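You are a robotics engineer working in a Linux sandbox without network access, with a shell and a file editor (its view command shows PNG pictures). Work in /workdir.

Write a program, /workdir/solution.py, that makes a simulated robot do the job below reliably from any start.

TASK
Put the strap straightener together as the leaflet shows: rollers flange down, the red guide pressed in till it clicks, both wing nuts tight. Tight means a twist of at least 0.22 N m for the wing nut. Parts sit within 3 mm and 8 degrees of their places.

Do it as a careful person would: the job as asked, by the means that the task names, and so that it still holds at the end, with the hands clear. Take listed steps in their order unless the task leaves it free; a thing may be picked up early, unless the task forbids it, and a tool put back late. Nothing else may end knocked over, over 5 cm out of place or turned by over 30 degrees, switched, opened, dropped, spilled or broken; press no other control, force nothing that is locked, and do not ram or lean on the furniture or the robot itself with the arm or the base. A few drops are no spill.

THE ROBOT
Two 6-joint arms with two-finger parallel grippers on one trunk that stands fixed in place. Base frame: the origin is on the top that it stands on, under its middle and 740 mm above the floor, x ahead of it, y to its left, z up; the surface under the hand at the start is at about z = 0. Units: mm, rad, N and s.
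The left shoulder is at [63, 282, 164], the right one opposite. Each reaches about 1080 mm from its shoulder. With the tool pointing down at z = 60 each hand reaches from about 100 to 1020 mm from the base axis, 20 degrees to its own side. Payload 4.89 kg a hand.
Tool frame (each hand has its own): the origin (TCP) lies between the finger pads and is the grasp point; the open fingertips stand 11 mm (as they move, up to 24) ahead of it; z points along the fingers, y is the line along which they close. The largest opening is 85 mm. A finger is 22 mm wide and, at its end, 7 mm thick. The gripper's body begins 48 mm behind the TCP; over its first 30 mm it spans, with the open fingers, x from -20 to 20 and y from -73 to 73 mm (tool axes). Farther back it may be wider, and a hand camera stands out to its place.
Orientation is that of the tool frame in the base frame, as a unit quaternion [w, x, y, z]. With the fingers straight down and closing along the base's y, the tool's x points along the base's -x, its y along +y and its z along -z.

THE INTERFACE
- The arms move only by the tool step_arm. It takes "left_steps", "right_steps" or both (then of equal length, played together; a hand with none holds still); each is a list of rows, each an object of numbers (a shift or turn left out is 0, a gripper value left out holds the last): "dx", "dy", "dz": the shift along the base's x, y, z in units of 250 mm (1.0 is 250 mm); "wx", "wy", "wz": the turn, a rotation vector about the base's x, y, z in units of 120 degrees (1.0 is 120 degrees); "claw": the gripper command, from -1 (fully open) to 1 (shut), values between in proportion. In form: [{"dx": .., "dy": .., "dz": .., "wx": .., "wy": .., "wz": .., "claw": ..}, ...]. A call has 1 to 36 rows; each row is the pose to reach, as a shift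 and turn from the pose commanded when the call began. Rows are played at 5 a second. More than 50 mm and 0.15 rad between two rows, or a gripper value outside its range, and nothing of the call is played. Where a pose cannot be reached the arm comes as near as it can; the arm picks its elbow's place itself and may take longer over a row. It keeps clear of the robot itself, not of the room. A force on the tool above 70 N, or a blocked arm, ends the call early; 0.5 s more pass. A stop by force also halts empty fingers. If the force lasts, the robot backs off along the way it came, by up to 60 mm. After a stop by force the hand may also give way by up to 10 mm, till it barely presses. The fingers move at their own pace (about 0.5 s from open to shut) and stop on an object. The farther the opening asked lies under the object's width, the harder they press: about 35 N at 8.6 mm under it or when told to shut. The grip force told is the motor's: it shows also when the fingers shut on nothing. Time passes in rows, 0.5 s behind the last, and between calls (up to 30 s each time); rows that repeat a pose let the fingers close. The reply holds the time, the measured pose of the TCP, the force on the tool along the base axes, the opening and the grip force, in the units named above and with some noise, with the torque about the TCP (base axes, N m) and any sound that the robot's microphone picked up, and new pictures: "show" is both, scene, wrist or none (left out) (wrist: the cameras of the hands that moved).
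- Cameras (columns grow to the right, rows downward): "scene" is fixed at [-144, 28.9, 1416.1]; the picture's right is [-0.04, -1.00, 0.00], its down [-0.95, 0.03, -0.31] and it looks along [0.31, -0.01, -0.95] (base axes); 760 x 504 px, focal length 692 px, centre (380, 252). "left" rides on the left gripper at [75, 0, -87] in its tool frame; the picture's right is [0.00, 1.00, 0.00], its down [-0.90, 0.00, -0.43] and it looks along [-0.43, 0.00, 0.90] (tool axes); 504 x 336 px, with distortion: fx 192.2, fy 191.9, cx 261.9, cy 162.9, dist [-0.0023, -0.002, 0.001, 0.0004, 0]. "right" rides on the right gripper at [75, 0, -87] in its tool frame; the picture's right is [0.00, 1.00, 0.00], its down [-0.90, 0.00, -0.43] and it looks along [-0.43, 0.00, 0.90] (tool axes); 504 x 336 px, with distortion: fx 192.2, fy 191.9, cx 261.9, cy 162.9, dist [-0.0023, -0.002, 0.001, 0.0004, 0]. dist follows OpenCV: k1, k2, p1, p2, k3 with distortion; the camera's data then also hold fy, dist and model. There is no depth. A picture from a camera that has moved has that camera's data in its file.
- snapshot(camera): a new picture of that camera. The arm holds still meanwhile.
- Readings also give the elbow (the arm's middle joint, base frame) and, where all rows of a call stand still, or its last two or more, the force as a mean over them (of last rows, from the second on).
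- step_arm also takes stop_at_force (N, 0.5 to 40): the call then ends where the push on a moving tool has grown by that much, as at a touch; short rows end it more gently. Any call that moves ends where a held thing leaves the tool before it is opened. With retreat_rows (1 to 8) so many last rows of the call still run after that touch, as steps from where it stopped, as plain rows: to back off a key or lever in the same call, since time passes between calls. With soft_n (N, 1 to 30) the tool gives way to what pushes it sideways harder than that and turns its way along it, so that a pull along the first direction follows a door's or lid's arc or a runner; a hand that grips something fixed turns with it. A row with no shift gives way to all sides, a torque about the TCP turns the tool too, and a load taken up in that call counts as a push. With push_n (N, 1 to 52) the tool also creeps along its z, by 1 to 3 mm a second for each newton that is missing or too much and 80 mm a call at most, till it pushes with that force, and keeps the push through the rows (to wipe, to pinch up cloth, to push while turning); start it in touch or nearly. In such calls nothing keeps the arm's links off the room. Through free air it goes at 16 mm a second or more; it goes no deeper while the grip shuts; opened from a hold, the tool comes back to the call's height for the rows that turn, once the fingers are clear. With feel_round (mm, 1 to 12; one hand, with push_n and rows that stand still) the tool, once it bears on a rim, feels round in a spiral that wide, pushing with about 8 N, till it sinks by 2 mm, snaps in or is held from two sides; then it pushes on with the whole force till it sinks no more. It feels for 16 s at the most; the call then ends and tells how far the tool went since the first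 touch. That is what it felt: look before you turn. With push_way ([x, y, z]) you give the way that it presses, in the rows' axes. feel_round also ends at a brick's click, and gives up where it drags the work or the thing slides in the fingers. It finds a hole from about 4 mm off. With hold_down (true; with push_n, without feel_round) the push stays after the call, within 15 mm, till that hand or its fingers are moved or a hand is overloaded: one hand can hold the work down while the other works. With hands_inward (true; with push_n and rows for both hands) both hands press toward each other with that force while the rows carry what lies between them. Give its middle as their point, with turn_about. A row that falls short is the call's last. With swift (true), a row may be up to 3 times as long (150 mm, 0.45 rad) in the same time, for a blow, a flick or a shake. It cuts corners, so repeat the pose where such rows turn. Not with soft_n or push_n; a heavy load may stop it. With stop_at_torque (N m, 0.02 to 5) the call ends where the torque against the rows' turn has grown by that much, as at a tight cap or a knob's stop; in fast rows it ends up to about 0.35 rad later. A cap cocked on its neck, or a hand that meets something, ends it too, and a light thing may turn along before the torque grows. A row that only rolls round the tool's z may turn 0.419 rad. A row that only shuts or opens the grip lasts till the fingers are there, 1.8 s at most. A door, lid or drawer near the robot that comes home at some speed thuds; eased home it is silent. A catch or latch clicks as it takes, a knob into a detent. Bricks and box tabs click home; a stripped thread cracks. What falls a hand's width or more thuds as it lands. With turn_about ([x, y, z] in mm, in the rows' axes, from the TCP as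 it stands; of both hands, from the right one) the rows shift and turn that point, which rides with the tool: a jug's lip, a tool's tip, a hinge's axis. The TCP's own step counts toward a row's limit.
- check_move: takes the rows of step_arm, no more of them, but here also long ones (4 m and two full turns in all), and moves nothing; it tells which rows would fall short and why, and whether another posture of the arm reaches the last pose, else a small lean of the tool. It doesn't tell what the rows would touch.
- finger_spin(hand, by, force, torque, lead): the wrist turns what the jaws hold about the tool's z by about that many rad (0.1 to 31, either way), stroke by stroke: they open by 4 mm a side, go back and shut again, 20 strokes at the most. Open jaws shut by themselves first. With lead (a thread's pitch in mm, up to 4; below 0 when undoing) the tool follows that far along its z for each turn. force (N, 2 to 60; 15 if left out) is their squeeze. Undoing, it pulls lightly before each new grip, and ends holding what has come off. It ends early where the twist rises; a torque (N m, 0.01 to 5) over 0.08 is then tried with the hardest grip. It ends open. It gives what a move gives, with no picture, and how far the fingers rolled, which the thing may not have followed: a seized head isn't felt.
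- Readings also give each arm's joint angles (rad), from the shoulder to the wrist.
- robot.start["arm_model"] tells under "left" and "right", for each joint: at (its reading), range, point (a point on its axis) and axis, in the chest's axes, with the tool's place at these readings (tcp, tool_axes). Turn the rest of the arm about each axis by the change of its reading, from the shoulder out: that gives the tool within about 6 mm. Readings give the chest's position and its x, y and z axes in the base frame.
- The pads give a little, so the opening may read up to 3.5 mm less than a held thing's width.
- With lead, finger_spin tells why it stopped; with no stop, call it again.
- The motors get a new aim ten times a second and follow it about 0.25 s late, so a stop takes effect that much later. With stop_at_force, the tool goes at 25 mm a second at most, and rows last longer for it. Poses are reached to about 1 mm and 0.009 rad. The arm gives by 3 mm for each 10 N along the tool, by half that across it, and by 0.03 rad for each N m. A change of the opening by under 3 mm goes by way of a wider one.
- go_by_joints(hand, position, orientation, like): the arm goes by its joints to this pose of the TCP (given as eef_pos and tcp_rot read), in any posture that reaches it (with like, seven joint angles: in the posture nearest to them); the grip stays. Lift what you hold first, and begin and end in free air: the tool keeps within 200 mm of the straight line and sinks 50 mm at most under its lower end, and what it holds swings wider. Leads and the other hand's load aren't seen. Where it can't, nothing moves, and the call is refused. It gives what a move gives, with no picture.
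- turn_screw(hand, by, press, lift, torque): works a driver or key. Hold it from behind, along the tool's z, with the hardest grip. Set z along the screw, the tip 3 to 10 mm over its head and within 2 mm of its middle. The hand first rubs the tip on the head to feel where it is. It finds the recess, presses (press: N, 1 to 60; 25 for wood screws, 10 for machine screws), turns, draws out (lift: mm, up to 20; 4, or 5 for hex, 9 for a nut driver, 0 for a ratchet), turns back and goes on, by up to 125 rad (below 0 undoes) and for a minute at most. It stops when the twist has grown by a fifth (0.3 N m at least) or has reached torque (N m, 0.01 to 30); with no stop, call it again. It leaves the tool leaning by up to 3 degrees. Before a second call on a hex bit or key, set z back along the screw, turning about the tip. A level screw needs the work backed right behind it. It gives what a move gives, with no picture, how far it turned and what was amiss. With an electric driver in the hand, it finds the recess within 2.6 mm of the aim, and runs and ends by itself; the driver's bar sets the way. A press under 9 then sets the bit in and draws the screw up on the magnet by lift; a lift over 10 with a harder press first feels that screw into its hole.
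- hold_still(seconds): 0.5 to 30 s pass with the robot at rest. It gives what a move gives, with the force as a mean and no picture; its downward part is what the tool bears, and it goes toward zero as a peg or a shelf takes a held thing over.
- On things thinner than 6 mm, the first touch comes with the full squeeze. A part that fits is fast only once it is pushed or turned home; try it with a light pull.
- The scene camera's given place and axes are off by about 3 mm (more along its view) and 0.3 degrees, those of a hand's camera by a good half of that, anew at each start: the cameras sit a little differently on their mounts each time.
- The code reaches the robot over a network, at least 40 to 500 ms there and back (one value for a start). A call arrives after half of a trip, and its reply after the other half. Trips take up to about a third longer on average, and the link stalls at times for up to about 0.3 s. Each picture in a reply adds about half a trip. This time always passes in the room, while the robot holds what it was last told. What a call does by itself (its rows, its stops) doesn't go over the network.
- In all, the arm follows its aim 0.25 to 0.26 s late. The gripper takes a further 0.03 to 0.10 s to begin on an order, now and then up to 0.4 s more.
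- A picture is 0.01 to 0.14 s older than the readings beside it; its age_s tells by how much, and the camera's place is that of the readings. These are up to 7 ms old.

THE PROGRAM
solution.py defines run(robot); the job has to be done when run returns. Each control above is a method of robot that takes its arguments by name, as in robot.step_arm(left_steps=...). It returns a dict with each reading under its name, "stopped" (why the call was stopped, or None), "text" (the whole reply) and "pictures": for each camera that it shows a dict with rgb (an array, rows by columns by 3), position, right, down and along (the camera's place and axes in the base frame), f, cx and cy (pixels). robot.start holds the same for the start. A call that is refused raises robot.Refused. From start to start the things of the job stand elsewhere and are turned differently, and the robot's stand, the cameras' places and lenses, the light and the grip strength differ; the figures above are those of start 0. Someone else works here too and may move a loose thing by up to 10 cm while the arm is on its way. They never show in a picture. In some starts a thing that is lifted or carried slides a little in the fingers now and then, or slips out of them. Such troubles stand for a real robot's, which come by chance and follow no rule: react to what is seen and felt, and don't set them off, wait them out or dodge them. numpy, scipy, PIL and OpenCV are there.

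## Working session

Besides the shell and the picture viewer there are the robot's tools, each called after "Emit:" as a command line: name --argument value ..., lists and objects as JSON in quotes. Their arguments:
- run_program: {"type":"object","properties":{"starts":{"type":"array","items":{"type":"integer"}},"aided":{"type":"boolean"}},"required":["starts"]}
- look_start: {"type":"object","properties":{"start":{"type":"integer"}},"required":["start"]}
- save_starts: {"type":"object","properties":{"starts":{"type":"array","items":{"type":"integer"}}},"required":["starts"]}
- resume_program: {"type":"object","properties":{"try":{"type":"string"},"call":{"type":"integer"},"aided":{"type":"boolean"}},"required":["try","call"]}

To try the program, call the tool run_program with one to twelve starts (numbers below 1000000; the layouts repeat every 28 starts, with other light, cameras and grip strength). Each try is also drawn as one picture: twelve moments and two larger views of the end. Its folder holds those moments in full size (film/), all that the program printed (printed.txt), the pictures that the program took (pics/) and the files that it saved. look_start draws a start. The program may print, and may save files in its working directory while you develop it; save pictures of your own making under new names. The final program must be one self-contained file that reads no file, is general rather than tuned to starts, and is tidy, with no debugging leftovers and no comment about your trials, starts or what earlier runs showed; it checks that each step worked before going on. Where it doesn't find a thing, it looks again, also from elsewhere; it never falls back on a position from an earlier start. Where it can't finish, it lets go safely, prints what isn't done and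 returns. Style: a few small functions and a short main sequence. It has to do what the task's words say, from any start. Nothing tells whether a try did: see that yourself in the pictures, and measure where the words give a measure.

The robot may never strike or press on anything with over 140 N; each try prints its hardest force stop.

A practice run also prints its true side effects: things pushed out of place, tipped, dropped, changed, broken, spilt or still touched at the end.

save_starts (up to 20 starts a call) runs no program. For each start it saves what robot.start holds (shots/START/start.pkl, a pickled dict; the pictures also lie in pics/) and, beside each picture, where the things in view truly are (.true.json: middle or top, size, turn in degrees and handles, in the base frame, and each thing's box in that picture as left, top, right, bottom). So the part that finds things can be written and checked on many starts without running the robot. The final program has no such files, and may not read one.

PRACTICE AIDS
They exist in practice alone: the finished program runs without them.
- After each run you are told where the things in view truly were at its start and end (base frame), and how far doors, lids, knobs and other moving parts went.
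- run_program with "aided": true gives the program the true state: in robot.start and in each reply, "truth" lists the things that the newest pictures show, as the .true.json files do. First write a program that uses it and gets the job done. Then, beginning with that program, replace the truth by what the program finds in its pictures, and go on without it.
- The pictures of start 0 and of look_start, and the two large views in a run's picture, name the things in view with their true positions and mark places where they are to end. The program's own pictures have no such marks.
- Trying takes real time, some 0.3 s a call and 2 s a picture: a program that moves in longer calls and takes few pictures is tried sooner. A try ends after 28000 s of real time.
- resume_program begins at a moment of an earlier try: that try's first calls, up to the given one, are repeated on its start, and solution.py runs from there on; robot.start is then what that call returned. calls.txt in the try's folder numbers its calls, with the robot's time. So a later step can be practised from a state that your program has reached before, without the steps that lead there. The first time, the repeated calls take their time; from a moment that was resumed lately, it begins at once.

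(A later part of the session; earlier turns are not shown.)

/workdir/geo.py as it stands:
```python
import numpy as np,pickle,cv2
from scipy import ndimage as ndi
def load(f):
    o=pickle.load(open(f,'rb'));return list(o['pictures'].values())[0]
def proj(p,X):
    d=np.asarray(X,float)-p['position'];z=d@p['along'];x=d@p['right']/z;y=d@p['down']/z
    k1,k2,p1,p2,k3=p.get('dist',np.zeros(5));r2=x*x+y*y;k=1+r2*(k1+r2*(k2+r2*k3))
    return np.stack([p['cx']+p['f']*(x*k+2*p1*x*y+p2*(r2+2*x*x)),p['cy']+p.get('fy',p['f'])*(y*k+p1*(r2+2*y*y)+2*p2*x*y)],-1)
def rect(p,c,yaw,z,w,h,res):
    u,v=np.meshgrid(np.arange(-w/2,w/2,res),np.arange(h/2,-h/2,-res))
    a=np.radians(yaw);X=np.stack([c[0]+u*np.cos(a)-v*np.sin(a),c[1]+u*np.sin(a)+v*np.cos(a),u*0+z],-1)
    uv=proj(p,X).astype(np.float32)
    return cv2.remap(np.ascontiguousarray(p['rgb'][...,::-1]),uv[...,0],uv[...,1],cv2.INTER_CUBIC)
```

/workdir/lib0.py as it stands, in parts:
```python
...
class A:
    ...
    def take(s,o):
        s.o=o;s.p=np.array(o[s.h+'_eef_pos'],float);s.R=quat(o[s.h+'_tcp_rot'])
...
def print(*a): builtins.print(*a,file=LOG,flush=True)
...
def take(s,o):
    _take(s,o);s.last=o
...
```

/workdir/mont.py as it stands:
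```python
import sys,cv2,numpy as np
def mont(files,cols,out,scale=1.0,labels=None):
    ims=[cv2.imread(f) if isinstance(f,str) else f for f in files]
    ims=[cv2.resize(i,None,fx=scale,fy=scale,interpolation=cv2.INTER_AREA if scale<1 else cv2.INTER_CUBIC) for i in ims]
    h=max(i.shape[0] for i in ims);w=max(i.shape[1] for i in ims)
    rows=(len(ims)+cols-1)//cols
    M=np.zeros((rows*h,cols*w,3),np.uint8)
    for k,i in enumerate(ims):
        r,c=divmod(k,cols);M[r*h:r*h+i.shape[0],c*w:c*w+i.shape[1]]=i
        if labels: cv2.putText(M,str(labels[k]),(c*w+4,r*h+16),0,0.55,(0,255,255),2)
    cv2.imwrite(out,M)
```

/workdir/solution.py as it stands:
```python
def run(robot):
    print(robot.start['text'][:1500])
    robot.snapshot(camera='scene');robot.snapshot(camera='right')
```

View /workdir/v/a.png

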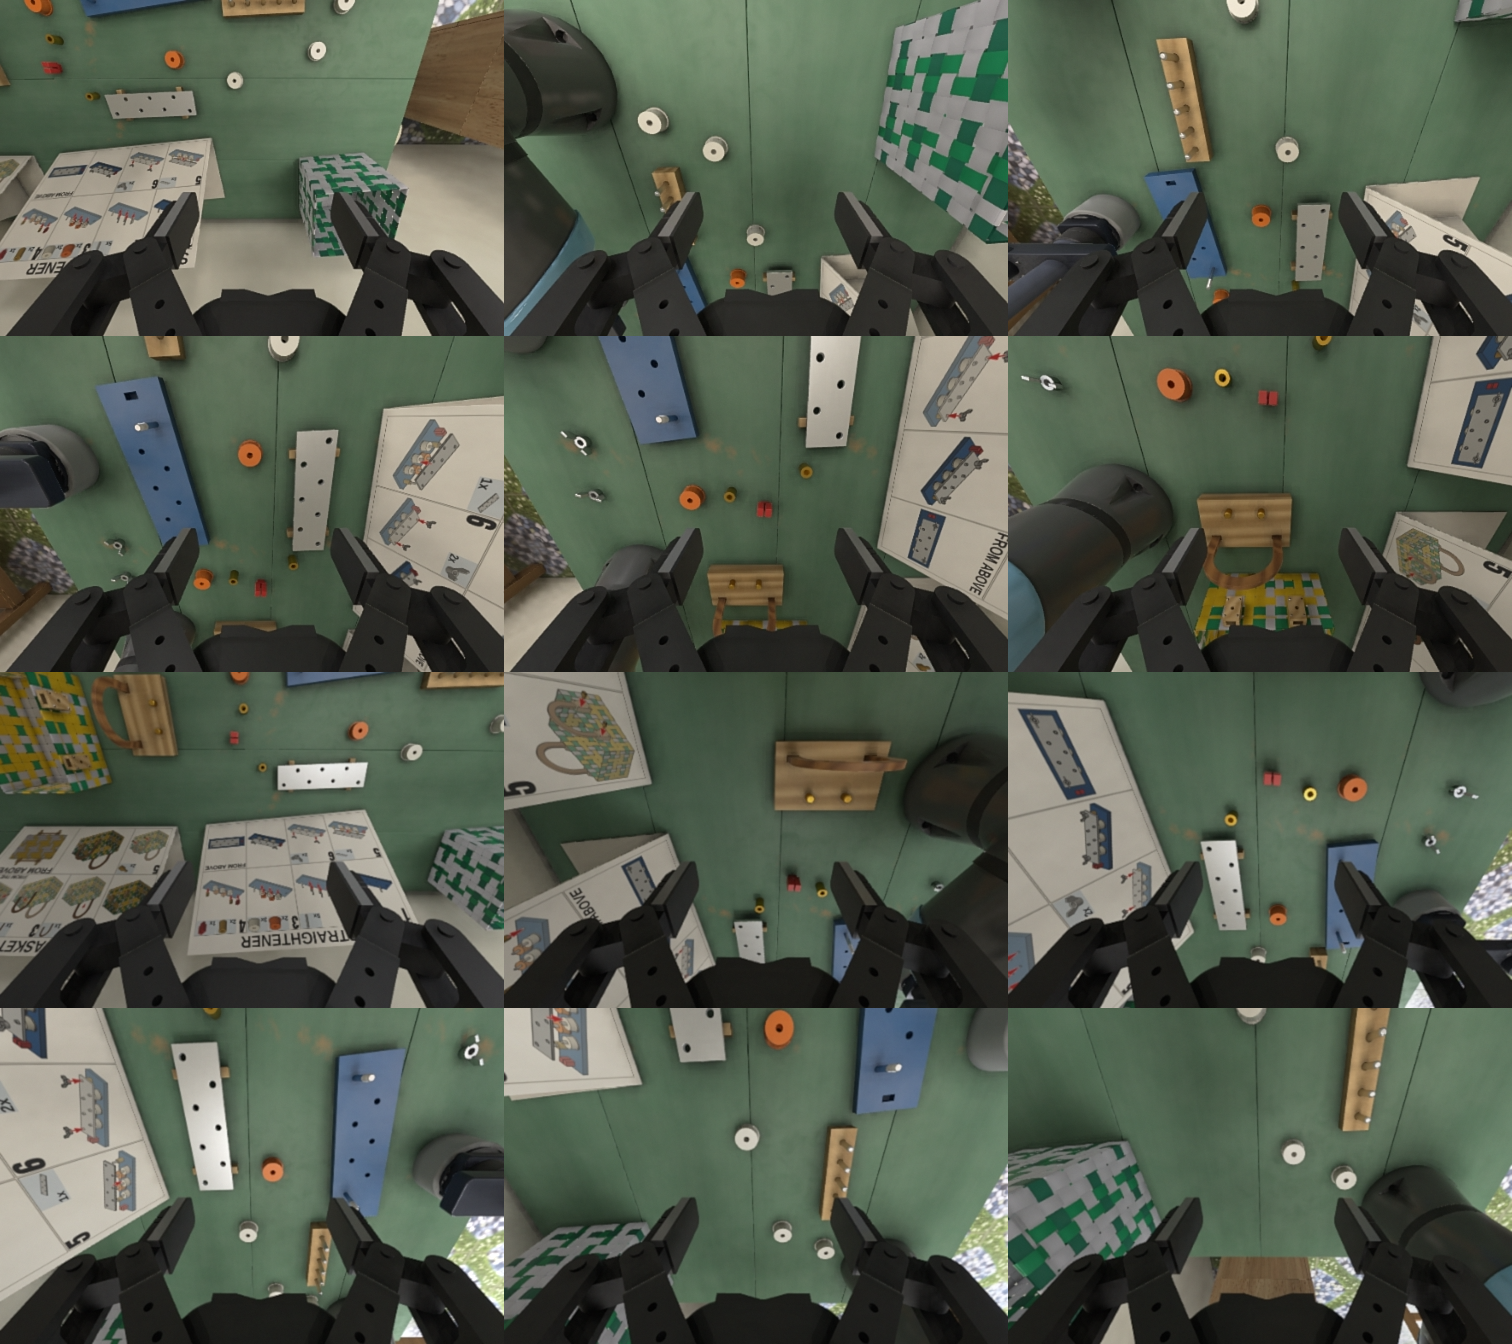

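```bash
cd /workdir; cat > t1.py <<'E'
import pickle,numpy as np,cv2,json
from geo import *
from mont import *
ims=[];lab=[]
for s in range(28):
    o=pickle.load(open(f'shots/{s}/start.pkl','rb'));out=[]
    for h in ('left','right'):
        p=o['pictures'][h];I=cv2.GaussianBlur(p['rgb'].astype(np.float32),(0,0),1)+4
        a=np.log(I[...,0]/I[...,1]);b=np.log(I[...,2]/I[...,1])
        g=(a<-.1)&(b<-.1)&(I[...,1]>40)
        raw=p['rgb'].astype(float);n=np.median(abs(raw[...,1]-cv2.medianBlur(p['rgb'],5)[...,1])[g])
        out.append('%s n=%5d G=%3.0f a=%.2f+-%.2f b=%.2f+-%.2f nz=%.0f'%(h[0],g.sum(),np.median(I[...,1][g]),np.median(a[g]),a[g].std(),np.median(b[g]),b[g].std(),n))
    ims.append(o['pictures']['left']['rgb'][:200,:,::-1].copy());lab.append(s)
    print(s,*out,sep=' | ')
mont(ims,4,'v/a.png',.75,lab)
E
python3 t1.py
```

```text
0 | l n=40572 G= 80 a=-0.19+-0.23 b=-0.28+-0.08 nz=1 | r n=31891 G= 80 a=-0.17+-0.03 b=-0.25+-0.04 nz=1
1 | l n=33653 G=115 a=-0.20+-0.21 b=-0.26+-0.07 nz=1 | r n=50305 G=114 a=-0.23+-0.11 b=-0.22+-0.04 nz=1
2 | l n=53927 G= 87 a=-0.19+-0.17 b=-0.22+-0.05 nz=1 | r n=44172 G= 74 a=-0.17+-0.06 b=-0.25+-0.05 nz=0
3 | l n=58906 G=103 a=-0.15+-0.18 b=-0.24+-0.06 nz=1 | r n=43369 G= 80 a=-0.17+-0.05 b=-0.27+-0.03 nz=1
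4 | l n=35871 G= 84 a=-0.24+-0.23 b=-0.27+-0.08 nz=1 | r n=46377 G= 78 a=-0.19+-0.12 b=-0.29+-0.04 nz=1
5 | l n=25528 G=101 a=-0.20+-0.21 b=-0.26+-0.07 nz=1 | r n=43188 G=102 a=-0.16+-0.03 b=-0.28+-0.03 nz=1
6 | l n=53805 G= 90 a=-0.20+-0.12 b=-0.23+-0.04 nz=1 | r n=43859 G= 90 a=-0.15+-0.10 b=-0.24+-0.04 nz=1
7 | l n=60967 G=114 a=-0.18+-0.16 b=-0.23+-0.04 nz=1 | r n=49751 G= 89 a=-0.19+-0.03 b=-0.23+-0.02 nz=0
8 | l n=47180 G= 98 a=-0.24+-0.23 b=-0.21+-0.07 nz=1 | r n=54546 G= 70 a=-0.17+-0.03 b=-0.28+-0.03 nz=0
9 | l n=55689 G=109 a=-0.20+-0.13 b=-0.23+-0.04 nz=1 | r n=46726 G= 90 a=-0.22+-0.05 b=-0.22+-0.04 nz=0
10 | l n=39542 G= 93 a=-0.18+-0.17 b=-0.21+-0.05 nz=1 | r n=56821 G= 98 a=-0.16+-0.10 b=-0.22+-0.04 nz=0
11 | l n=49722 G= 89 a=-0.18+-0.20 b=-0.21+-0.06 nz=1 | r n=26228 G= 78 a=-0.20+-0.02 b=-0.23+-0.02 nz=1
12 | l n=24616 G=108 a=-0.19+-0.19 b=-0.23+-0.06 nz=1 | r n=59472 G=119 a=-0.23+-0.04 b=-0.22+-0.03 nz=1
13 | l n=58682 G=109 a=-0.22+-0.16 b=-0.25+-0.05 nz=1 | r n=55498 G= 82 a=-0.22+-0.03 b=-0.27+-0.03 nz=1
14 | l n=41852 G=123 a=-0.20+-0.15 b=-0.17+-0.05 nz=1 | r n=37301 G= 92 a=-0.20+-0.03 b=-0.24+-0.03 nz=0
15 | l n=81344 G=126 a=-0.20+-0.05 b=-0.24+-0.02 nz=0 | r n=60229 G= 73 a=-0.21+-0.04 b=-0.29+-0.05 nz=0
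16 | l n=43342 G= 97 a=-0.23+-0.17 b=-0.19+-0.06 nz=1 | r n=52360 G= 86 a=-0.26+-0.04 b=-0.21+-0.04 nz=1
17 | l n=34044 G= 77 a=-0.21+-0.21 b=-0.27+-0.07 nz=1 | r n=46956 G= 77 a=-0.25+-0.11 b=-0.22+-0.04 nz=0
18 | l n=25085 G= 76 a=-0.26+-0.24 b=-0.20+-0.07 nz=1 | r n=38199 G= 75 a=-0.24+-0.03 b=-0.18+-0.03 nz=1
19 | l n=45536 G=103 a=-0.21+-0.10 b=-0.25+-0.04 nz=1 | r n=45606 G= 92 a=-0.23+-0.10 b=-0.25+-0.04 nz=1
20 | l n=45728 G= 90 a=-0.18+-0.17 b=-0.23+-0.06 nz=1 | r n=52093 G= 79 a=-0.17+-0.09 b=-0.25+-0.05 nz=1
21 | l n=41223 G= 93 a=-0.21+-0.19 b=-0.23+-0.06 nz=1 | r n=51819 G= 88 a=-0.22+-0.06 b=-0.23+-0.03 nz=1
22 | l n=58493 G= 97 a=-0.15+-0.17 b=-0.30+-0.04 nz=1 | r n=55588 G= 80 a=-0.15+-0.09 b=-0.30+-0.04 nz=0
23 | l n=45942 G= 93 a=-0.15+-0.20 b=-0.27+-0.06 nz=1 | r n=47483 G= 92 a=-0.16+-0.07 b=-0.28+-0.04 nz=1
24 | l n=34586 G= 78 a=-0.24+-0.25 b=-0.25+-0.08 nz=1 | r n=48478 G= 82 a=-0.19+-0.03 b=-0.27+-0.04 nz=0
25 | l n=48331 G= 98 a=-0.14+-0.14 b=-0.24+-0.05 nz=1 | r n=39709 G= 97 a=-0.17+-0.03 b=-0.23+-0.04 nz=1
26 | l n=58371 G=102 a=-0.22+-0.14 b=-0.23+-0.04 nz=1 | r n=51901 G= 82 a=-0.26+-0.07 b=-0.21+-0.04 nz=0
27 | l n=35449 G=113 a=-0.20+-0.26 b=-0.26+-0.08 nz=1 | r n=55861 G= 91 a=-0.22+-0.09 b=-0.24+-0.03 nz=1
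```

View /workdir/v/a.png

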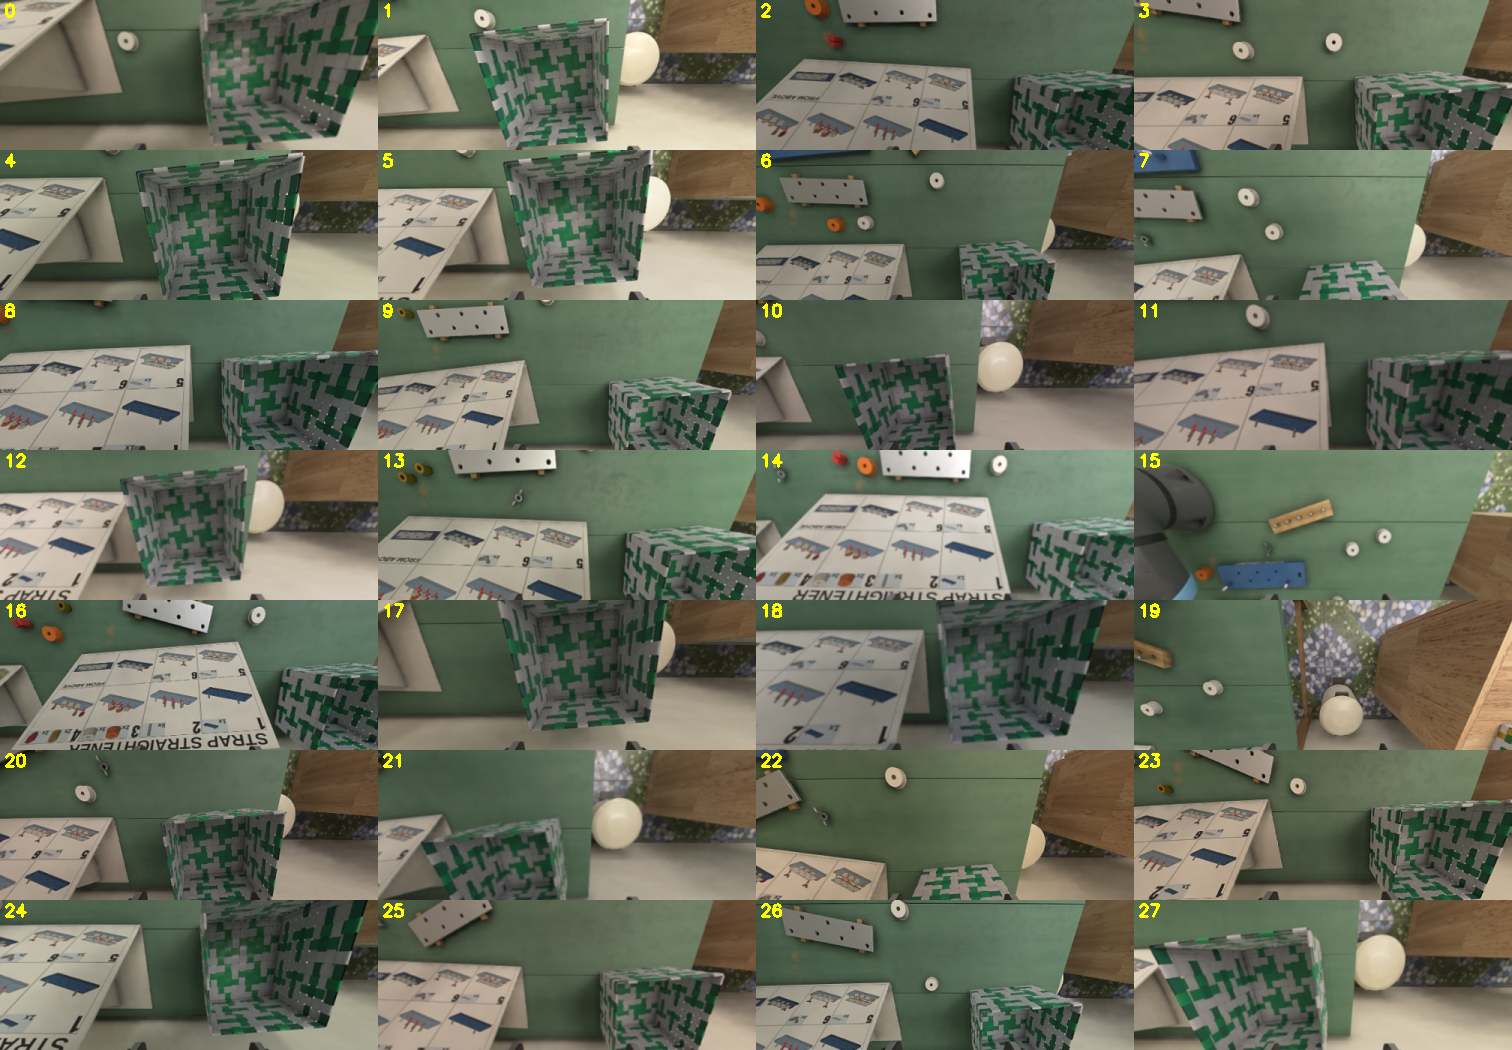

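```bash
cd /workdir; ls runs/005_start0/*.pkl | xargs -n1 basename | tr '\n' ' '; ls runs/01[0-3]_start0/*.pkl | sed 's/runs.//' | tr '\n' ' '; cat runs/011_start0/log.txt | cut -c1-260 | head -40; sed -n 1,60p runs/011_start0/solution.py | cut -c1-220 | tail -32
```

```text
a0.pkl a1.pkl a2.pkl b0.pkl b1.pkl b10.pkl b11.pkl b12.pkl b13.pkl b14.pkl b15.pkl b16.pkl b17.pkl b18.pkl b19.pkl b2.pkl b20.pkl b3.pkl b4.pkl b5.pkl b6.pkl b7.pkl b8.pkl b9.pkl c0.pkl c1.pkl c2.pkl g0.pkl g1.pkl g2.pkl g3.pkl n0.pkl n1.pkl n2.pkl n3.pkl r0.pkl r1.pkl s0.pkl s1.pkl 010_start0/h0.pkl 010_start0/h1.pkl 010_start0/h2.pkl 010_start0/h3.pkl 010_start0/h4.pkl 010_start0/i0.pkl 010_start0/i1.pkl 010_start0/i2.pkl 010_start0/i3.pkl 010_start0/i4.pkl 011_start0/h0.pkl 011_start0/h1.pkl 011_start0/h2.pkl 011_start0/h3.pkl 011_start0/h4.pkl 011_start0/hc.pkl 011_start0/hg.pkl 011_start0/hs0.pkl 011_start0/hs1.pkl 011_start0/i0.pkl 011_start0/i1.pkl 011_start0/i2.pkl 011_start0/i3.pkl 011_start0/i4.pkl 011_start0/ic.pkl 011_start0/ig.pkl 011_start0/is0.pkl 011_start0/is1.pkl 012_start0/hc.pkl 012_start0/hg.pkl 012_start0/hs0.pkl 012_start0/hs1.pkl 012_start0/ic.pkl 012_start0/ig.pkl 012_start0/is0.pkl 012_start0/is1.pkl 012_start0/tmp.pkl 013_start0/hc.pkl 013_start0/hn.pkl 013_start0/hn2.pkl 013_start0/ic.pkl 013_start0/sp0.pkl 013_start0/sp1.pkl 013_start0/sp2.pkl 013_start0/sp3.pkl 013_start0/tmp.pkl === roller 0 (0, 0)
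l ease [117.  26.  32.] err [-0.6  1.5 -2.1] [-0.2  0.1 -0.2] F [-0.3, -0.2, -0.2] w 46.6 None t 139.3
w 31.7 34.9
l ease [254.8  13.8  88. ] err [ 0.5  0.9 -1.5] [-0.2  0.2  0.1] F [-0.2, 0.4, 0.6] w 31.7 None t 145.7
l press [254.8  13.8  88. ] err [ -0.7   2.3 -40.1] [-1.1  0.7  0.1] F [-0.6, -0.2, 0.3] w 31.7 stopped in row 4 (left hand): it sank and bears again, or is held from two sides; the commanded pose is now the measured one t 158.3
   | the left tool went since the first touch: [-1.5, 1.7, -34.6] | stopped in row 4 (left hand): it sank and bears again, or is held from two sides; the commanded pose is now the measured one
l go [254.1  16.1  47.9] err [0. 0. 0.] [0. 0. 0.] F [0.5, -1.2, -0.6] w 36.4 None t 159.5
   truth [([254.0, 14.0, 29.0], -139.0, 0), ([147.0, -238.0, 11.0], -100.0, 0), ([410.0, 146.0, 11.0], 153.0, 0), ([385.0, -323.0, 11.0], -19.0, 0), ([551.0, 156.0, 11.0], 13.0, 0)]
   truth [([264.0, -31.0, 30.0], -93.0, 0)]
=== roller 1 (0, 0)
l ease [410. 146.  32.] err [0.4 0.1 1.1] [-0.1 -0.1 -0.2] F [-0.1, -0.9, 0.1] w 46.2 None t 165.7
w 31.7 34.4
l ease [251.6 -42.1  88. ] err [-0.2  0.2 -0.5] [-0.2  0.   0.1] F [-1.0, -0.1, 0.1] w 31.7 None t 172.4
l press [251.6 -42.1  88. ] err [ -1.7   0.7 -37.5] [-1.  -0.1 -0. ] F [-0.1, -2.6, 1.2] w 31.7 stopped in row 4 (left hand): it sank and bears again, or is held from two sides; the commanded pose is now the measured one t 179.7
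   | the left tool went since the first touch: [-1.1, 1.0, 0.4] | stopped in row 4 (left hand): it sank and bears again, or is held from two sides; the commanded pose is now the measured one
l go [249.9 -41.4  50.5] err [-0.1  0.2 -0.2] [0. 0. 0.] F [0.1, 1.0, 0.0] w 36.4 None t 181.2
   truth [([254.0, 14.0, 29.0], -139.0, 0), ([147.0, -238.0, 11.0], -100.0, 0), ([250.0, -42.0, 29.0], 150.0, 0), ([385.0, -323.0, 11.0], -19.0, 0), ([551.0, 156.0, 11.0], 13.0, 0)]
   truth [([264.0, -31.0, 30.0], -93.0, 0)]
=== roller 2 (1, 0)
l ease [551. 156.  32.] err [ 0.   2.9 68.7] [-0.7  0.  -0.2] F [-0.6, -0.4, -0.6] w 46.6 stopped in row 3 (left hand): the force on the tool passed its limit at 70 N (the readings are from after the stop); the commanded pose is now the measured one t 188.5
w 0.1 27.0
l ease [249.3 -98.   88. ] err [-0.2  2.5 70.4] [ 0.1  0.4 -0.1] F [0.3, 0.9, 0.3] w 0.1 None t 197.5
l press [249.3 -98.   88. ] err [-0.7  2.3 -9.4] [ 0.1  0.4 -0.1] F [0.2, -0.4, -0.1] w 0.1 None t 210.3
   | stops so far: 1, the hardest at 70 N
l go [248.6 -95.7  78.6] err [ 0.   0.  -0.1] [0. 0. 0.] F [0.1, -0.3, 0.6] w 36.1 None t 211.8
   truth [([254.0, 14.0, 29.0], -139.0, 0), ([147.0, -238.0, 11.0], -100.0, 0), ([250.0, -42.0, 29.0], 150.0, 0), ([385.0, -323.0, 11.0], -19.0, 0), ([551.0, 156.0, 11.0], 13.0, 0)]
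   truth [([264.0, -31.0, 30.0], -93.0, 0)]
=== roller 3 (0, 2)
l ease [ 147. -238.   32.] err [0.5 0.6 0.3] [-0.1  0.2  0.2] F [0.4, -0.2, 0.1] w 46.2 None t 218.3
w 31.9 34.3
l ease [280.1 -13.7  88. ] err [0.8 0.4 0.3] [0.  0.3 0.2] F [-0.1, 0.4, -0.5] w 31.9 None t 225.9
l press [280.1 -13.7  88. ] err [ -1.2  -2.3 -37.6] [1.3 0.6 0.1] F [-0.7, 0.3, 2.4] w 31.9 stopped in row 4 (left hand): it sank and bears again, or is held from two sides; the commanded pose is now the measured one t 239.3
   | the left tool went since the first touch: [-2.4, -1.8, -34.7] | stops so far: 1, the hardest at 70 N | stopped in row 4 (left hand): it sank and bears again, or is held from two sides; the commanded pose is now the measured one
l go [278.9 -16.   50.4] err [ 0.   0.  -0.1] [0. 0. 0.] F [-0.9, -0.1, 0.2] w 36.4 None t 240.9
   truth [([254.0, 14.0, 29.0], -139.0, 0), ([279.0, -16.0, 29.0], -103.0, 0), ([250.0, -42.0, 29.0], 150.0, 0), ([385.0, -323.0, 11.0], -19.0, 0), ([551.0, 156.0, 11.0], 13.0, 0)]
   truth [([264.0, -31.0, 30.0], -93.0, 0)]
=== roller 4 (-2, 2)
l ease [ 385. -323.   32.] err [ 0.8 -0.6  0.1] [-0.2 -0.  -0. ] F [-0.1, 1.0, 0.9] w 46.5 None t 247.8
w 30.4 34.3
l ease [274.9 -69.6  88. ] err [ 0.4  0.6 -0.1] [-0.2  0.  -0. ] F [-0.2, 0.8, -0.7] w 30.4 None t 254.8
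        if not quiet or o['stopped']: s.rep('go')
        return o
    def still(s,t=0.5):
        s.take(s.r.hold_still(seconds=t));s.rep('still')
    def snap(s,name):
        o=s.r.snapshot(camera=s.h)
        o['last']={k:v for k,v in s.o.items() if k!='pictures'}
        pickle.dump(o,open(name+'.pkl','wb'))
        return o
import sys,builtins
LOG=open('log.txt','w')
def print(*a): builtins.print(*a,file=LOG,flush=True)
def swing(side,q1,along=200,z=450):
    d=np.radians(-side*q1);u=np.array([np.cos(d),np.sin(d)]);n=np.array([-u[1],u[0]])*-side
    return np.r_[np.array([60,420*side])+along*u+134*n,z],down(-side*q1)
def brief(o):
    print('   |',' | '.join(l for l in o['text'].split('\n') if not any(l.startswith(k) for k in ('clock','left_','right_','chest'))))
def tr(o,name):
    print('   truth',[(t['centre'],t['yaw'],t['tilt']) for t in o['truth'] if t['name']==name])
def ease(s,p,R=None,claw=None,step=40,tail=6,**k):
    R=s.cR if R is None else R
    p=np.array(p,float);d=p-s.cp;n=np.linalg.norm(d)
    u=d/n if n>1 else np.array([0,0,-1.])
    rows=s.rows(p-u*.1*tail,R,step,claw)
    for i in range(tail-1,-1,-1): rows+=s.rows(p-u*.1*i,R,claw=claw,n=1)
    o=s.r.step_arm(**{s.h+'_steps':rows},**k);s.take(o);s.cp=p;s.cR=R;s.rep('ease');return o
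A.ease=ease
def press(s,n=4,**k):
    o=s.r.step_arm(**{s.h+'_steps':[{'dx':0}]*n},**k);s.take(o);s.cp=s.p.copy();s.rep('press');brief(o);return o
A.press=press
def cl(w): return 1-2*w/85
def B(u,v,z): return np.r_[np.array([251.55,-42.07])+Rot.from_euler('z',-93.3,degrees=True).apply([u,v,0])[:2],z]
```

```bash
cd /workdir; mkdir -p src; cat > src/a_head.py <<'E'
"""Assembles the strap straightener.  Poses are [x, y, z, yaw, tilt] in the robot's base frame."""
from dataclasses import dataclass, field
from functools import lru_cache

import cv2
import numpy as np
from scipy.spatial.transform import Rotation


class Trouble(Exception):
    """A step did not work."""


# ---------------------------------------------------------------- the kit

@dataclass(eq=False)
class Kind:
    """A part's shape about its middle; the fingers close along its y."""
    name: str
    colour: str
    solids: list        # upright prisms: x, y, half length, half width, corner radius, bottom, top
    width: float = 0    # between the fingers
    bite: float = 0     # height of the fingertips on the part
    turns: int = 24     # yaws in which the part is alike


@dataclass(eq=False)
class Thing:
    kind: Kind
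    pose: np.ndarray


@dataclass(eq=False)
class Seat:
    kind: Kind
    at: tuple           # the part's middle, from the middle hole of the base
    depth: float        # how far the part sinks on its way in
    filled: bool = False


ROLLER = [(0, 0, 0, 0, 15.5, -10.5, 10.5), (0, 0, 0, 0, 17.5, -10.5, -8)]
BASE = Kind('base', 'blue', [(-12.5, 13.5, 127.5, 40, 0, 0, 18), (-88, 32.5, 0, 0, 4, 18, 60), (88, 32.5, 0, 0, 4, 18, 60)])
HOLDER = Kind('axle holder', 'wood', [(0, 0, 75, 15, 0, -10, 10)])
AXLE = Kind('axle', 'steel', [(0, 0, 0, 0, 4, -23, 23)], 8, 2)
ORANGE = Kind('orange roller', 'orange', ROLLER, 31, -2.5)
WHITE = Kind('white roller', 'white', ROLLER, 31, -2.5)
SPACER = Kind('spacer', 'brass', [(0, 0, 0, 0, 8, -11, 11)], 16, -3)
GUIDE = Kind('guide', 'red', [(0, 0, 7, 11, 0, -7, 16.5), (0, 0, 4, 7.5, 0, -16.5, -7)], 22, -1.5, 2)
COVER = Kind('cover', 'grey', [(0, 0, 102, 27.5, 0, -3, 3)], 55, -4, 1)
NUT = Kind('wing nut', 'steel', [(0, 0, 0, 0, 7.5, -10, 0), (0, 0, 1.75, 19, 0, -4, 10)], 38, -6, 2)


def leaflet():
    """The seats in the order of the leaflet."""
    pins = [(-56, 0), (-28, 27), (0, 0), (28, 27), (56, 0)]
    studs = [(-88, 32.5), (88, 32.5)]
    return ([Seat(AXLE, (u, v, 30), 11) for u, v in pins]
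            + [Seat(ORANGE if v else WHITE, (u, v, 28.5), 35) for u, v in pins]
            + [Seat(SPACER, (u, v, 29), 42) for u, v in studs]
            + [Seat(GUIDE, (-124, 13.5, 25), 9.5), Seat(COVER, (0, 16, 43), 20)]
            + [Seat(NUT, (u, v, 64), 6) for u, v in studs])


# ---------------------------------------------------------------- geometry

def wrap(angle):
    return (angle + np.pi) % (2 * np.pi) - np.pi


def axes(pose):
    """The axes of a part or a hand as columns; a hand's z points back along its fingers."""
    c, s, ct, st = np.cos(pose[3]), np.sin(pose[3]), np.cos(pose[4]), np.sin(pose[4])
    return np.array([[c * ct, -s, -c * st], [s * ct, c, -s * st], [st, 0, ct]])


def to_world(pose, points):
    return pose[:3] + np.asarray(points) @ axes(pose).T


def to_local(pose, points):
    return (points - pose[:3]) @ axes(pose)


def raised(pose, height):
    return pose + [0, 0, height, 0, 0]


def gap(thing, points):
    """The distance from each point to the thing."""
    p = to_local(thing.pose, points)[..., None, :]
    s = np.array(thing.kind.solids)
    sideways = np.linalg.norm(np.maximum(abs(p[..., :2] - s[:, :2]) - s[:, 2:4], 0), axis=-1) - s[:, 4]
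    return np.maximum(sideways, np.maximum(s[:, 5] - p[..., 2], p[..., 2] - s[:, 6])).min(-1)


def finger_reach(opening):
    return np.interp(opening, [20, 30, 45, 60, 85], [24.3, 23.7, 21.9, 19, 10.9])


def hand_points(opening):
    """Points on the fingers, the gripper's body, its camera and the wrist, in the hand's axes."""
    half = [(x, opening / 2 + back, up - finger_reach(opening)) for x in (-11, 0, 11)
            for up, back in ((0, 0), (0, 7.5), (11, 7.5), (22, 7.5), (31, 16), (40, 25), (48, 33), (60, 42))]
    half += [(x, y, z) for x in (-24, 24) for y in (20, 45, 68 + opening / 8) for z in (48, 78)]
    half += [(x, 25, z) for x, z in ((-98, 74), (-75, 84), (-110, 100), (-90, 125))]
    half += [(r * np.cos(a), r * np.sin(a), z) for a in np.linspace(0.3, 2.84, 5) for r, z in ((48, 100), (52, 150), (62, 220))]
    return np.vstack([half, np.array(half) * [1, -1, 1]])

E
cat > src/b_arm.py <<'E'

# ---------------------------------------------------------------- the arms

TRAVEL, CARRY = 200, 125    # height of the tool when empty and when it holds a part


class Arm:
    def __init__(self, robot, name):
        self.robot, self.name = robot, name
        self.side = 1 if name == 'left' else -1
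        self.foot = np.array(robot.start['arm_model'][name]['point'][0][:2])
        self.mount = np.zeros(6)    # correction of the camera's place: shift and turn
        self.parked = False
        self.read(robot.start)

    def read(self, reply):
        w, x, y, z = reply[self.name + '_tcp_rot']
        joints = reply[self.name + '_joint angles']
        self.axes = Rotation.from_quat([x, y, z, w]).as_matrix() * [-1, 1, -1]
        self.bearing = -self.side * joints[0]
        wound = self.side * (joints[6] - joints[0])
        yaw = wound + wrap(np.arctan2(-self.axes[0, 1], self.axes[1, 1]) - wound)
        self.pose = np.r_[reply[self.name + '_eef_pos'], yaw, np.arctan2(self.axes[2, 0], self.axes[2, 2])]
        self.opening = reply[self.name + '_width']
        return reply

    def step(self, rows, **options):
        return self.read(self.robot.step_arm(**{self.name + '_steps': rows}, **options))

    def rows(self, poses):
        turns = Rotation.from_matrix([axes(p) @ self.axes.T for p in poses]).as_rotvec() / np.radians(120)
        shifts = (np.array(poses)[:, :3] - self.pose[:3]) / 250
        return [dict(zip(('dx', 'dy', 'dz', 'wx', 'wy', 'wz'), row)) for row in np.hstack([shifts, turns]).tolist()]

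    def path(self, waypoints, stride=40):
        poses = [self.pose]
        for end in waypoints:
            change = end - poses[-1]
            count = int(max(np.linalg.norm(change[:3]) / stride, np.linalg.norm(change[3:]) / 0.125)) + 1
            poses += list(np.linspace(poses[-1], end, count + 1)[1:])
        return poses[1:]

    def can(self, waypoints):
        poses = self.path(waypoints)
        rows = self.rows(poses[::-1][::len(poses) // 30 + 2][::-1])
        try:
            return 'every row is in reach' in self.robot.check_move(**{self.name + '_steps': rows})['text']
        except self.robot.Refused:
            return False

    def go(self, *waypoints, stride=40, **options):
        """Moves through the waypoints and eases into the last one."""
        poses = [self.pose] + self.path(waypoints, stride)
        last = poses.pop()
        back = poses[-1] - last
        size = np.linalg.norm(back[:3]) + 1e-6
        poses = poses[1:] + [last + back * min(share, left / size) for share, left in
                             ((.5, 15), (.3, 5), (.2, 1.5), (.15, .6), (.1, .3), (.05, .15), (0, 0))]
        while poses:
            count = min(36, 1 + sum(np.cumsum(np.linalg.norm(np.diff(np.array(poses)[:, 3:], axis=0), axis=1)) < 2.7))
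            reply = self.step(self.rows(poses[:count]), **options)
            missed = np.linalg.norm(self.pose[:3] - poses[count - 1][:3])
            if reply['stopped'] or missed > 9:
                raise Trouble(reply['stopped'] or 'the arm fell short')
            poses = poses[count:]

    def settle(self, pose, within=0.6):
        """Corrects the last millimetres."""
        for _ in range(3):
            error = pose - self.pose
            if np.linalg.norm(error[:2]) < within and abs(error[2]) < 2 and np.linalg.norm(error[3:]) < within / 100:
                break
            self.go(pose, stride=6)

    def grip(self, opening):
        """Sets the fingers and gives the opening that they end at."""
        self.step([{'claw': float(np.clip(1 - opening / 42.5, -1, 1))}])
        return self.opening

    def wrist(self, pose):
        """The distance from the arm's foot to the wrist, and the arm's bearing, at this pose."""
        x, y = to_world(pose, [0, 0, 242])[:2] - self.foot
        radius = np.hypot(x, y)
        return radius, np.arctan2(y, x) + self.side * np.arcsin(min(1, 134 / radius))

    def unwound(self, pose):
        """The same pose with the yaw that the last joint can take."""
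        bearing = self.wrist(pose)[1]
        return np.r_[pose[:3], bearing + wrap(pose[3] - bearing), pose[4]]

    def strain(self, pose):
        """How awkward the pose is for this arm."""
        radius, bearing = self.wrist(pose)
        return ((max(0, 310 - radius) / 25) ** 2 + (max(0, radius - 780) / 30) ** 2 + 6 * pose[4] ** 2
                + 40 * max(0, abs(wrap(pose[3] - bearing)) - 2.3) ** 2 + 0.2 * abs(wrap(pose[3] - bearing)))

    def ring(self, bearing, radius, height):
        """The pose of the arm stretched out by this radius at this bearing."""
        c, s = np.cos(bearing), np.sin(bearing)
        return np.r_[self.foot + radius * np.array([c, s]) + 134 * self.side * np.array([s, -c]), height, bearing, 0]

    def route(self, pose, height):
        """Waypoints up, over and down to the pose, or None if it is out of reach."""
        pose = self.unwound(pose)
        up, over = (np.r_[p[:2], max(p[2], height), p[3:]] for p in (self.pose, pose))
        bend = self.ring((self.bearing + self.wrist(pose)[1]) / 2, 330, max(up[2], over[2]))
        bend[3:] = (up[3:] + over[3:]) / 2
        return next((way for way in ([up, over, pose], [up, bend, over, pose]) if self.can(way)), None)

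    def travel(self, pose, height=TRAVEL):
        way = self.route(pose, height)
        if way is None:
            raise Trouble('out of reach')
        self.go(*way)

    def swing(self, bearing):
        return [self.ring(b, 200, 715) for b in np.linspace(self.bearing, bearing, 7)]

    def park(self):
        """Stands the arm upright and turns its shoulder away from the work."""
        if not self.parked:
            up = np.r_[self.pose[:2], max(self.pose[2], TRAVEL), self.pose[3:]]
            self.go(up, self.ring(self.bearing, 330, 450), *self.swing(-2.1 * self.side))
            self.parked = True

    def unpark(self):
        if self.parked:
            self.go(*self.swing(-0.3 * self.side), self.ring(-0.3 * self.side, 330, 400))
            self.parked = False

E
cat > src/t_park.py <<'E'
import pickle,glob
LOG=open('log.txt','w')
def log(*a): print(*a,file=LOG,flush=True)
def run(robot):
    L,R=Arm(robot,'left'),Arm(robot,'right')
    for A in (R,L):
        try: A.park()
        except Trouble as e: log('park',A.name,e)
        o=A.read(robot.hold_still(seconds=.5));log(A.name,A.pose.round(1),o[A.name+'_joint angles'],o['clock'])
    robot.snapshot(camera='scene')
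    for A in (L,R):
        A.unpark();log('unparked',A.name,A.pose.round(1))
        s=A.side
        for p,name in (((85,-292),'near other foot'),((-2,-294),'behind'),((169,-333),'front of other'),((150,-215),'base end'),((34,82),'pole'),((83,32),'pole2'),((85,292),'own'),((-2,294),'own behind'),((169,333),'own front'),((252,516),'L15')):
            out=[]
            for t in (0,-.35,-.6,.35):
                r=''
                for y in range(8):
                    w=A.route(np.array([p[0],p[1]*s,32,s*y*np.pi/4,t]),TRAVEL) if A is L else None
                    r+='.' if w is None else str(len(w))
                out.append(r)
            if A is L: log(name,p,*out)
        A.park()
E
cat src/a_head.py src/b_arm.py src/t_park.py > solution.py
```

```text
(no output)
```

Emit:
run_program --starts '[15]' --aided true

```text
start 15: the program ran to its end; ended at 112 s after 582 calls; force stops 0; side effects: none; picture: runs/016_start15/film.png
truly, at the start (base frame, mm): straightener base middle [263.0, 585.0, 30.0], turned -88.0 degrees; axle middle [79.0, 771.0, 28.0], turned -73.0 degrees; roller middle [366.0, 811.0, 11.0], turned -105.0 degrees; axle middle [88.0, 742.0, 28.0], turned -73.0 degrees; roller middle [10.0, 299.0, 11.0], turned 12.0 degrees; axle middle [97.0, 714.0, 28.0], turned -73.0 degrees; roller middle [182.0, 850.0, 11.0], turned -76.0 degrees; axle middle [106.0, 685.0, 28.0], turned -73.0 degrees; roller middle [257.0, 405.0, 11.0], turned 78.0 degrees; axle middle [115.0, 656.0, 28.0], turned -73.0 degrees; roller middle [146.0, 932.0, 11.0], turned -78.0 degrees; brass spacer middle [434.0, 338.0, 11.0], turned -85.0 degrees; brass spacer middle [378.0, 289.0, 11.0], turned -100.0 degrees; cover plate middle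 [393.0, 493.0, 17.0], turned -87.0 degrees; wing nut middle [180.0, 613.0, 10.0], turned -176.0 degrees; wing nut middle [253.0, 327.0, 10.0], turned -55.0 degrees
truly, at the end (base frame, mm): straightener base middle [263.0, 585.0, 30.0], turned -88.0 degrees; axle middle [79.0, 771.0, 28.0], turned -73.0 degrees; roller middle [366.0, 811.0, 11.0], turned -105.0 degrees; axle middle [88.0, 742.0, 28.0], turned -73.0 degrees; roller middle [10.0, 299.0, 11.0], turned 12.0 degrees; axle middle [97.0, 714.0, 28.0], turned -73.0 degrees; roller middle [182.0, 850.0, 11.0], turned -76.0 degrees; axle middle [106.0, 685.0, 28.0], turned -73.0 degrees; roller middle [257.0, 405.0, 11.0], turned 78.0 degrees; axle middle [115.0, 656.0, 28.0], turned -73.0 degrees; roller middle [146.0, 932.0, 11.0], turned -78.0 degrees; brass spacer middle [434.0, 338.0, 11.0], turned -85.0 degrees; brass spacer middle [378.0, 289.0, 11.0], turned -100.0 degrees; cover plate middle [393.0, 493.0, 17.0], turned -87.0 degrees; wing nut middle [180.0, 613.0, 10.0], turned -176.0 degrees; wing nut middle [253.0, 327.0, 10.0], turned -55.0 degrees
```

```bash
cd /workdir; ./lg 016
```

```text
right [-157.4 -315.3  715.1    2.1   -0. ] [2.101, -0.07, 0.0, 0.408, 0.337, 1.569, 0.005] 8.7
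left [-156.5  314.4  714.7   -2.1   -0. ] [2.093, -0.077, 0.0, 0.422, 0.344, 1.567, -0.007] 25.0
unparked left [ 3.357e+02  1.958e+02  3.996e+02 -3.000e-01 -0.000e+00]
near other foot (85, -292) ........ ........ ..3..... ......3.
behind (-2, -294) ......33 ..3..... ........ ......33
front of other (169, -333) .....3.. 33...... 33...... ....33..
base end (150, -215) 333.3333 333.3333 333.3333 333.3333
pole (34, 82) ..3..33. .3...... ........ .....3..
pole2 (83, 32) 33..33.. 33...... 33...... ....33..
own (85, 292) ........ ........ ........ ........
own behind (-2, 294) ........ ........ .....3.. ........
own front (169, 333) ........ ........ .......3 ........
L15 (252, 516) ........ 333....3 333....3 ...3..3.
unparked right [ 3.358e+02 -1.945e+02  4.002e+02  3.000e-01  0.000e+00]
```

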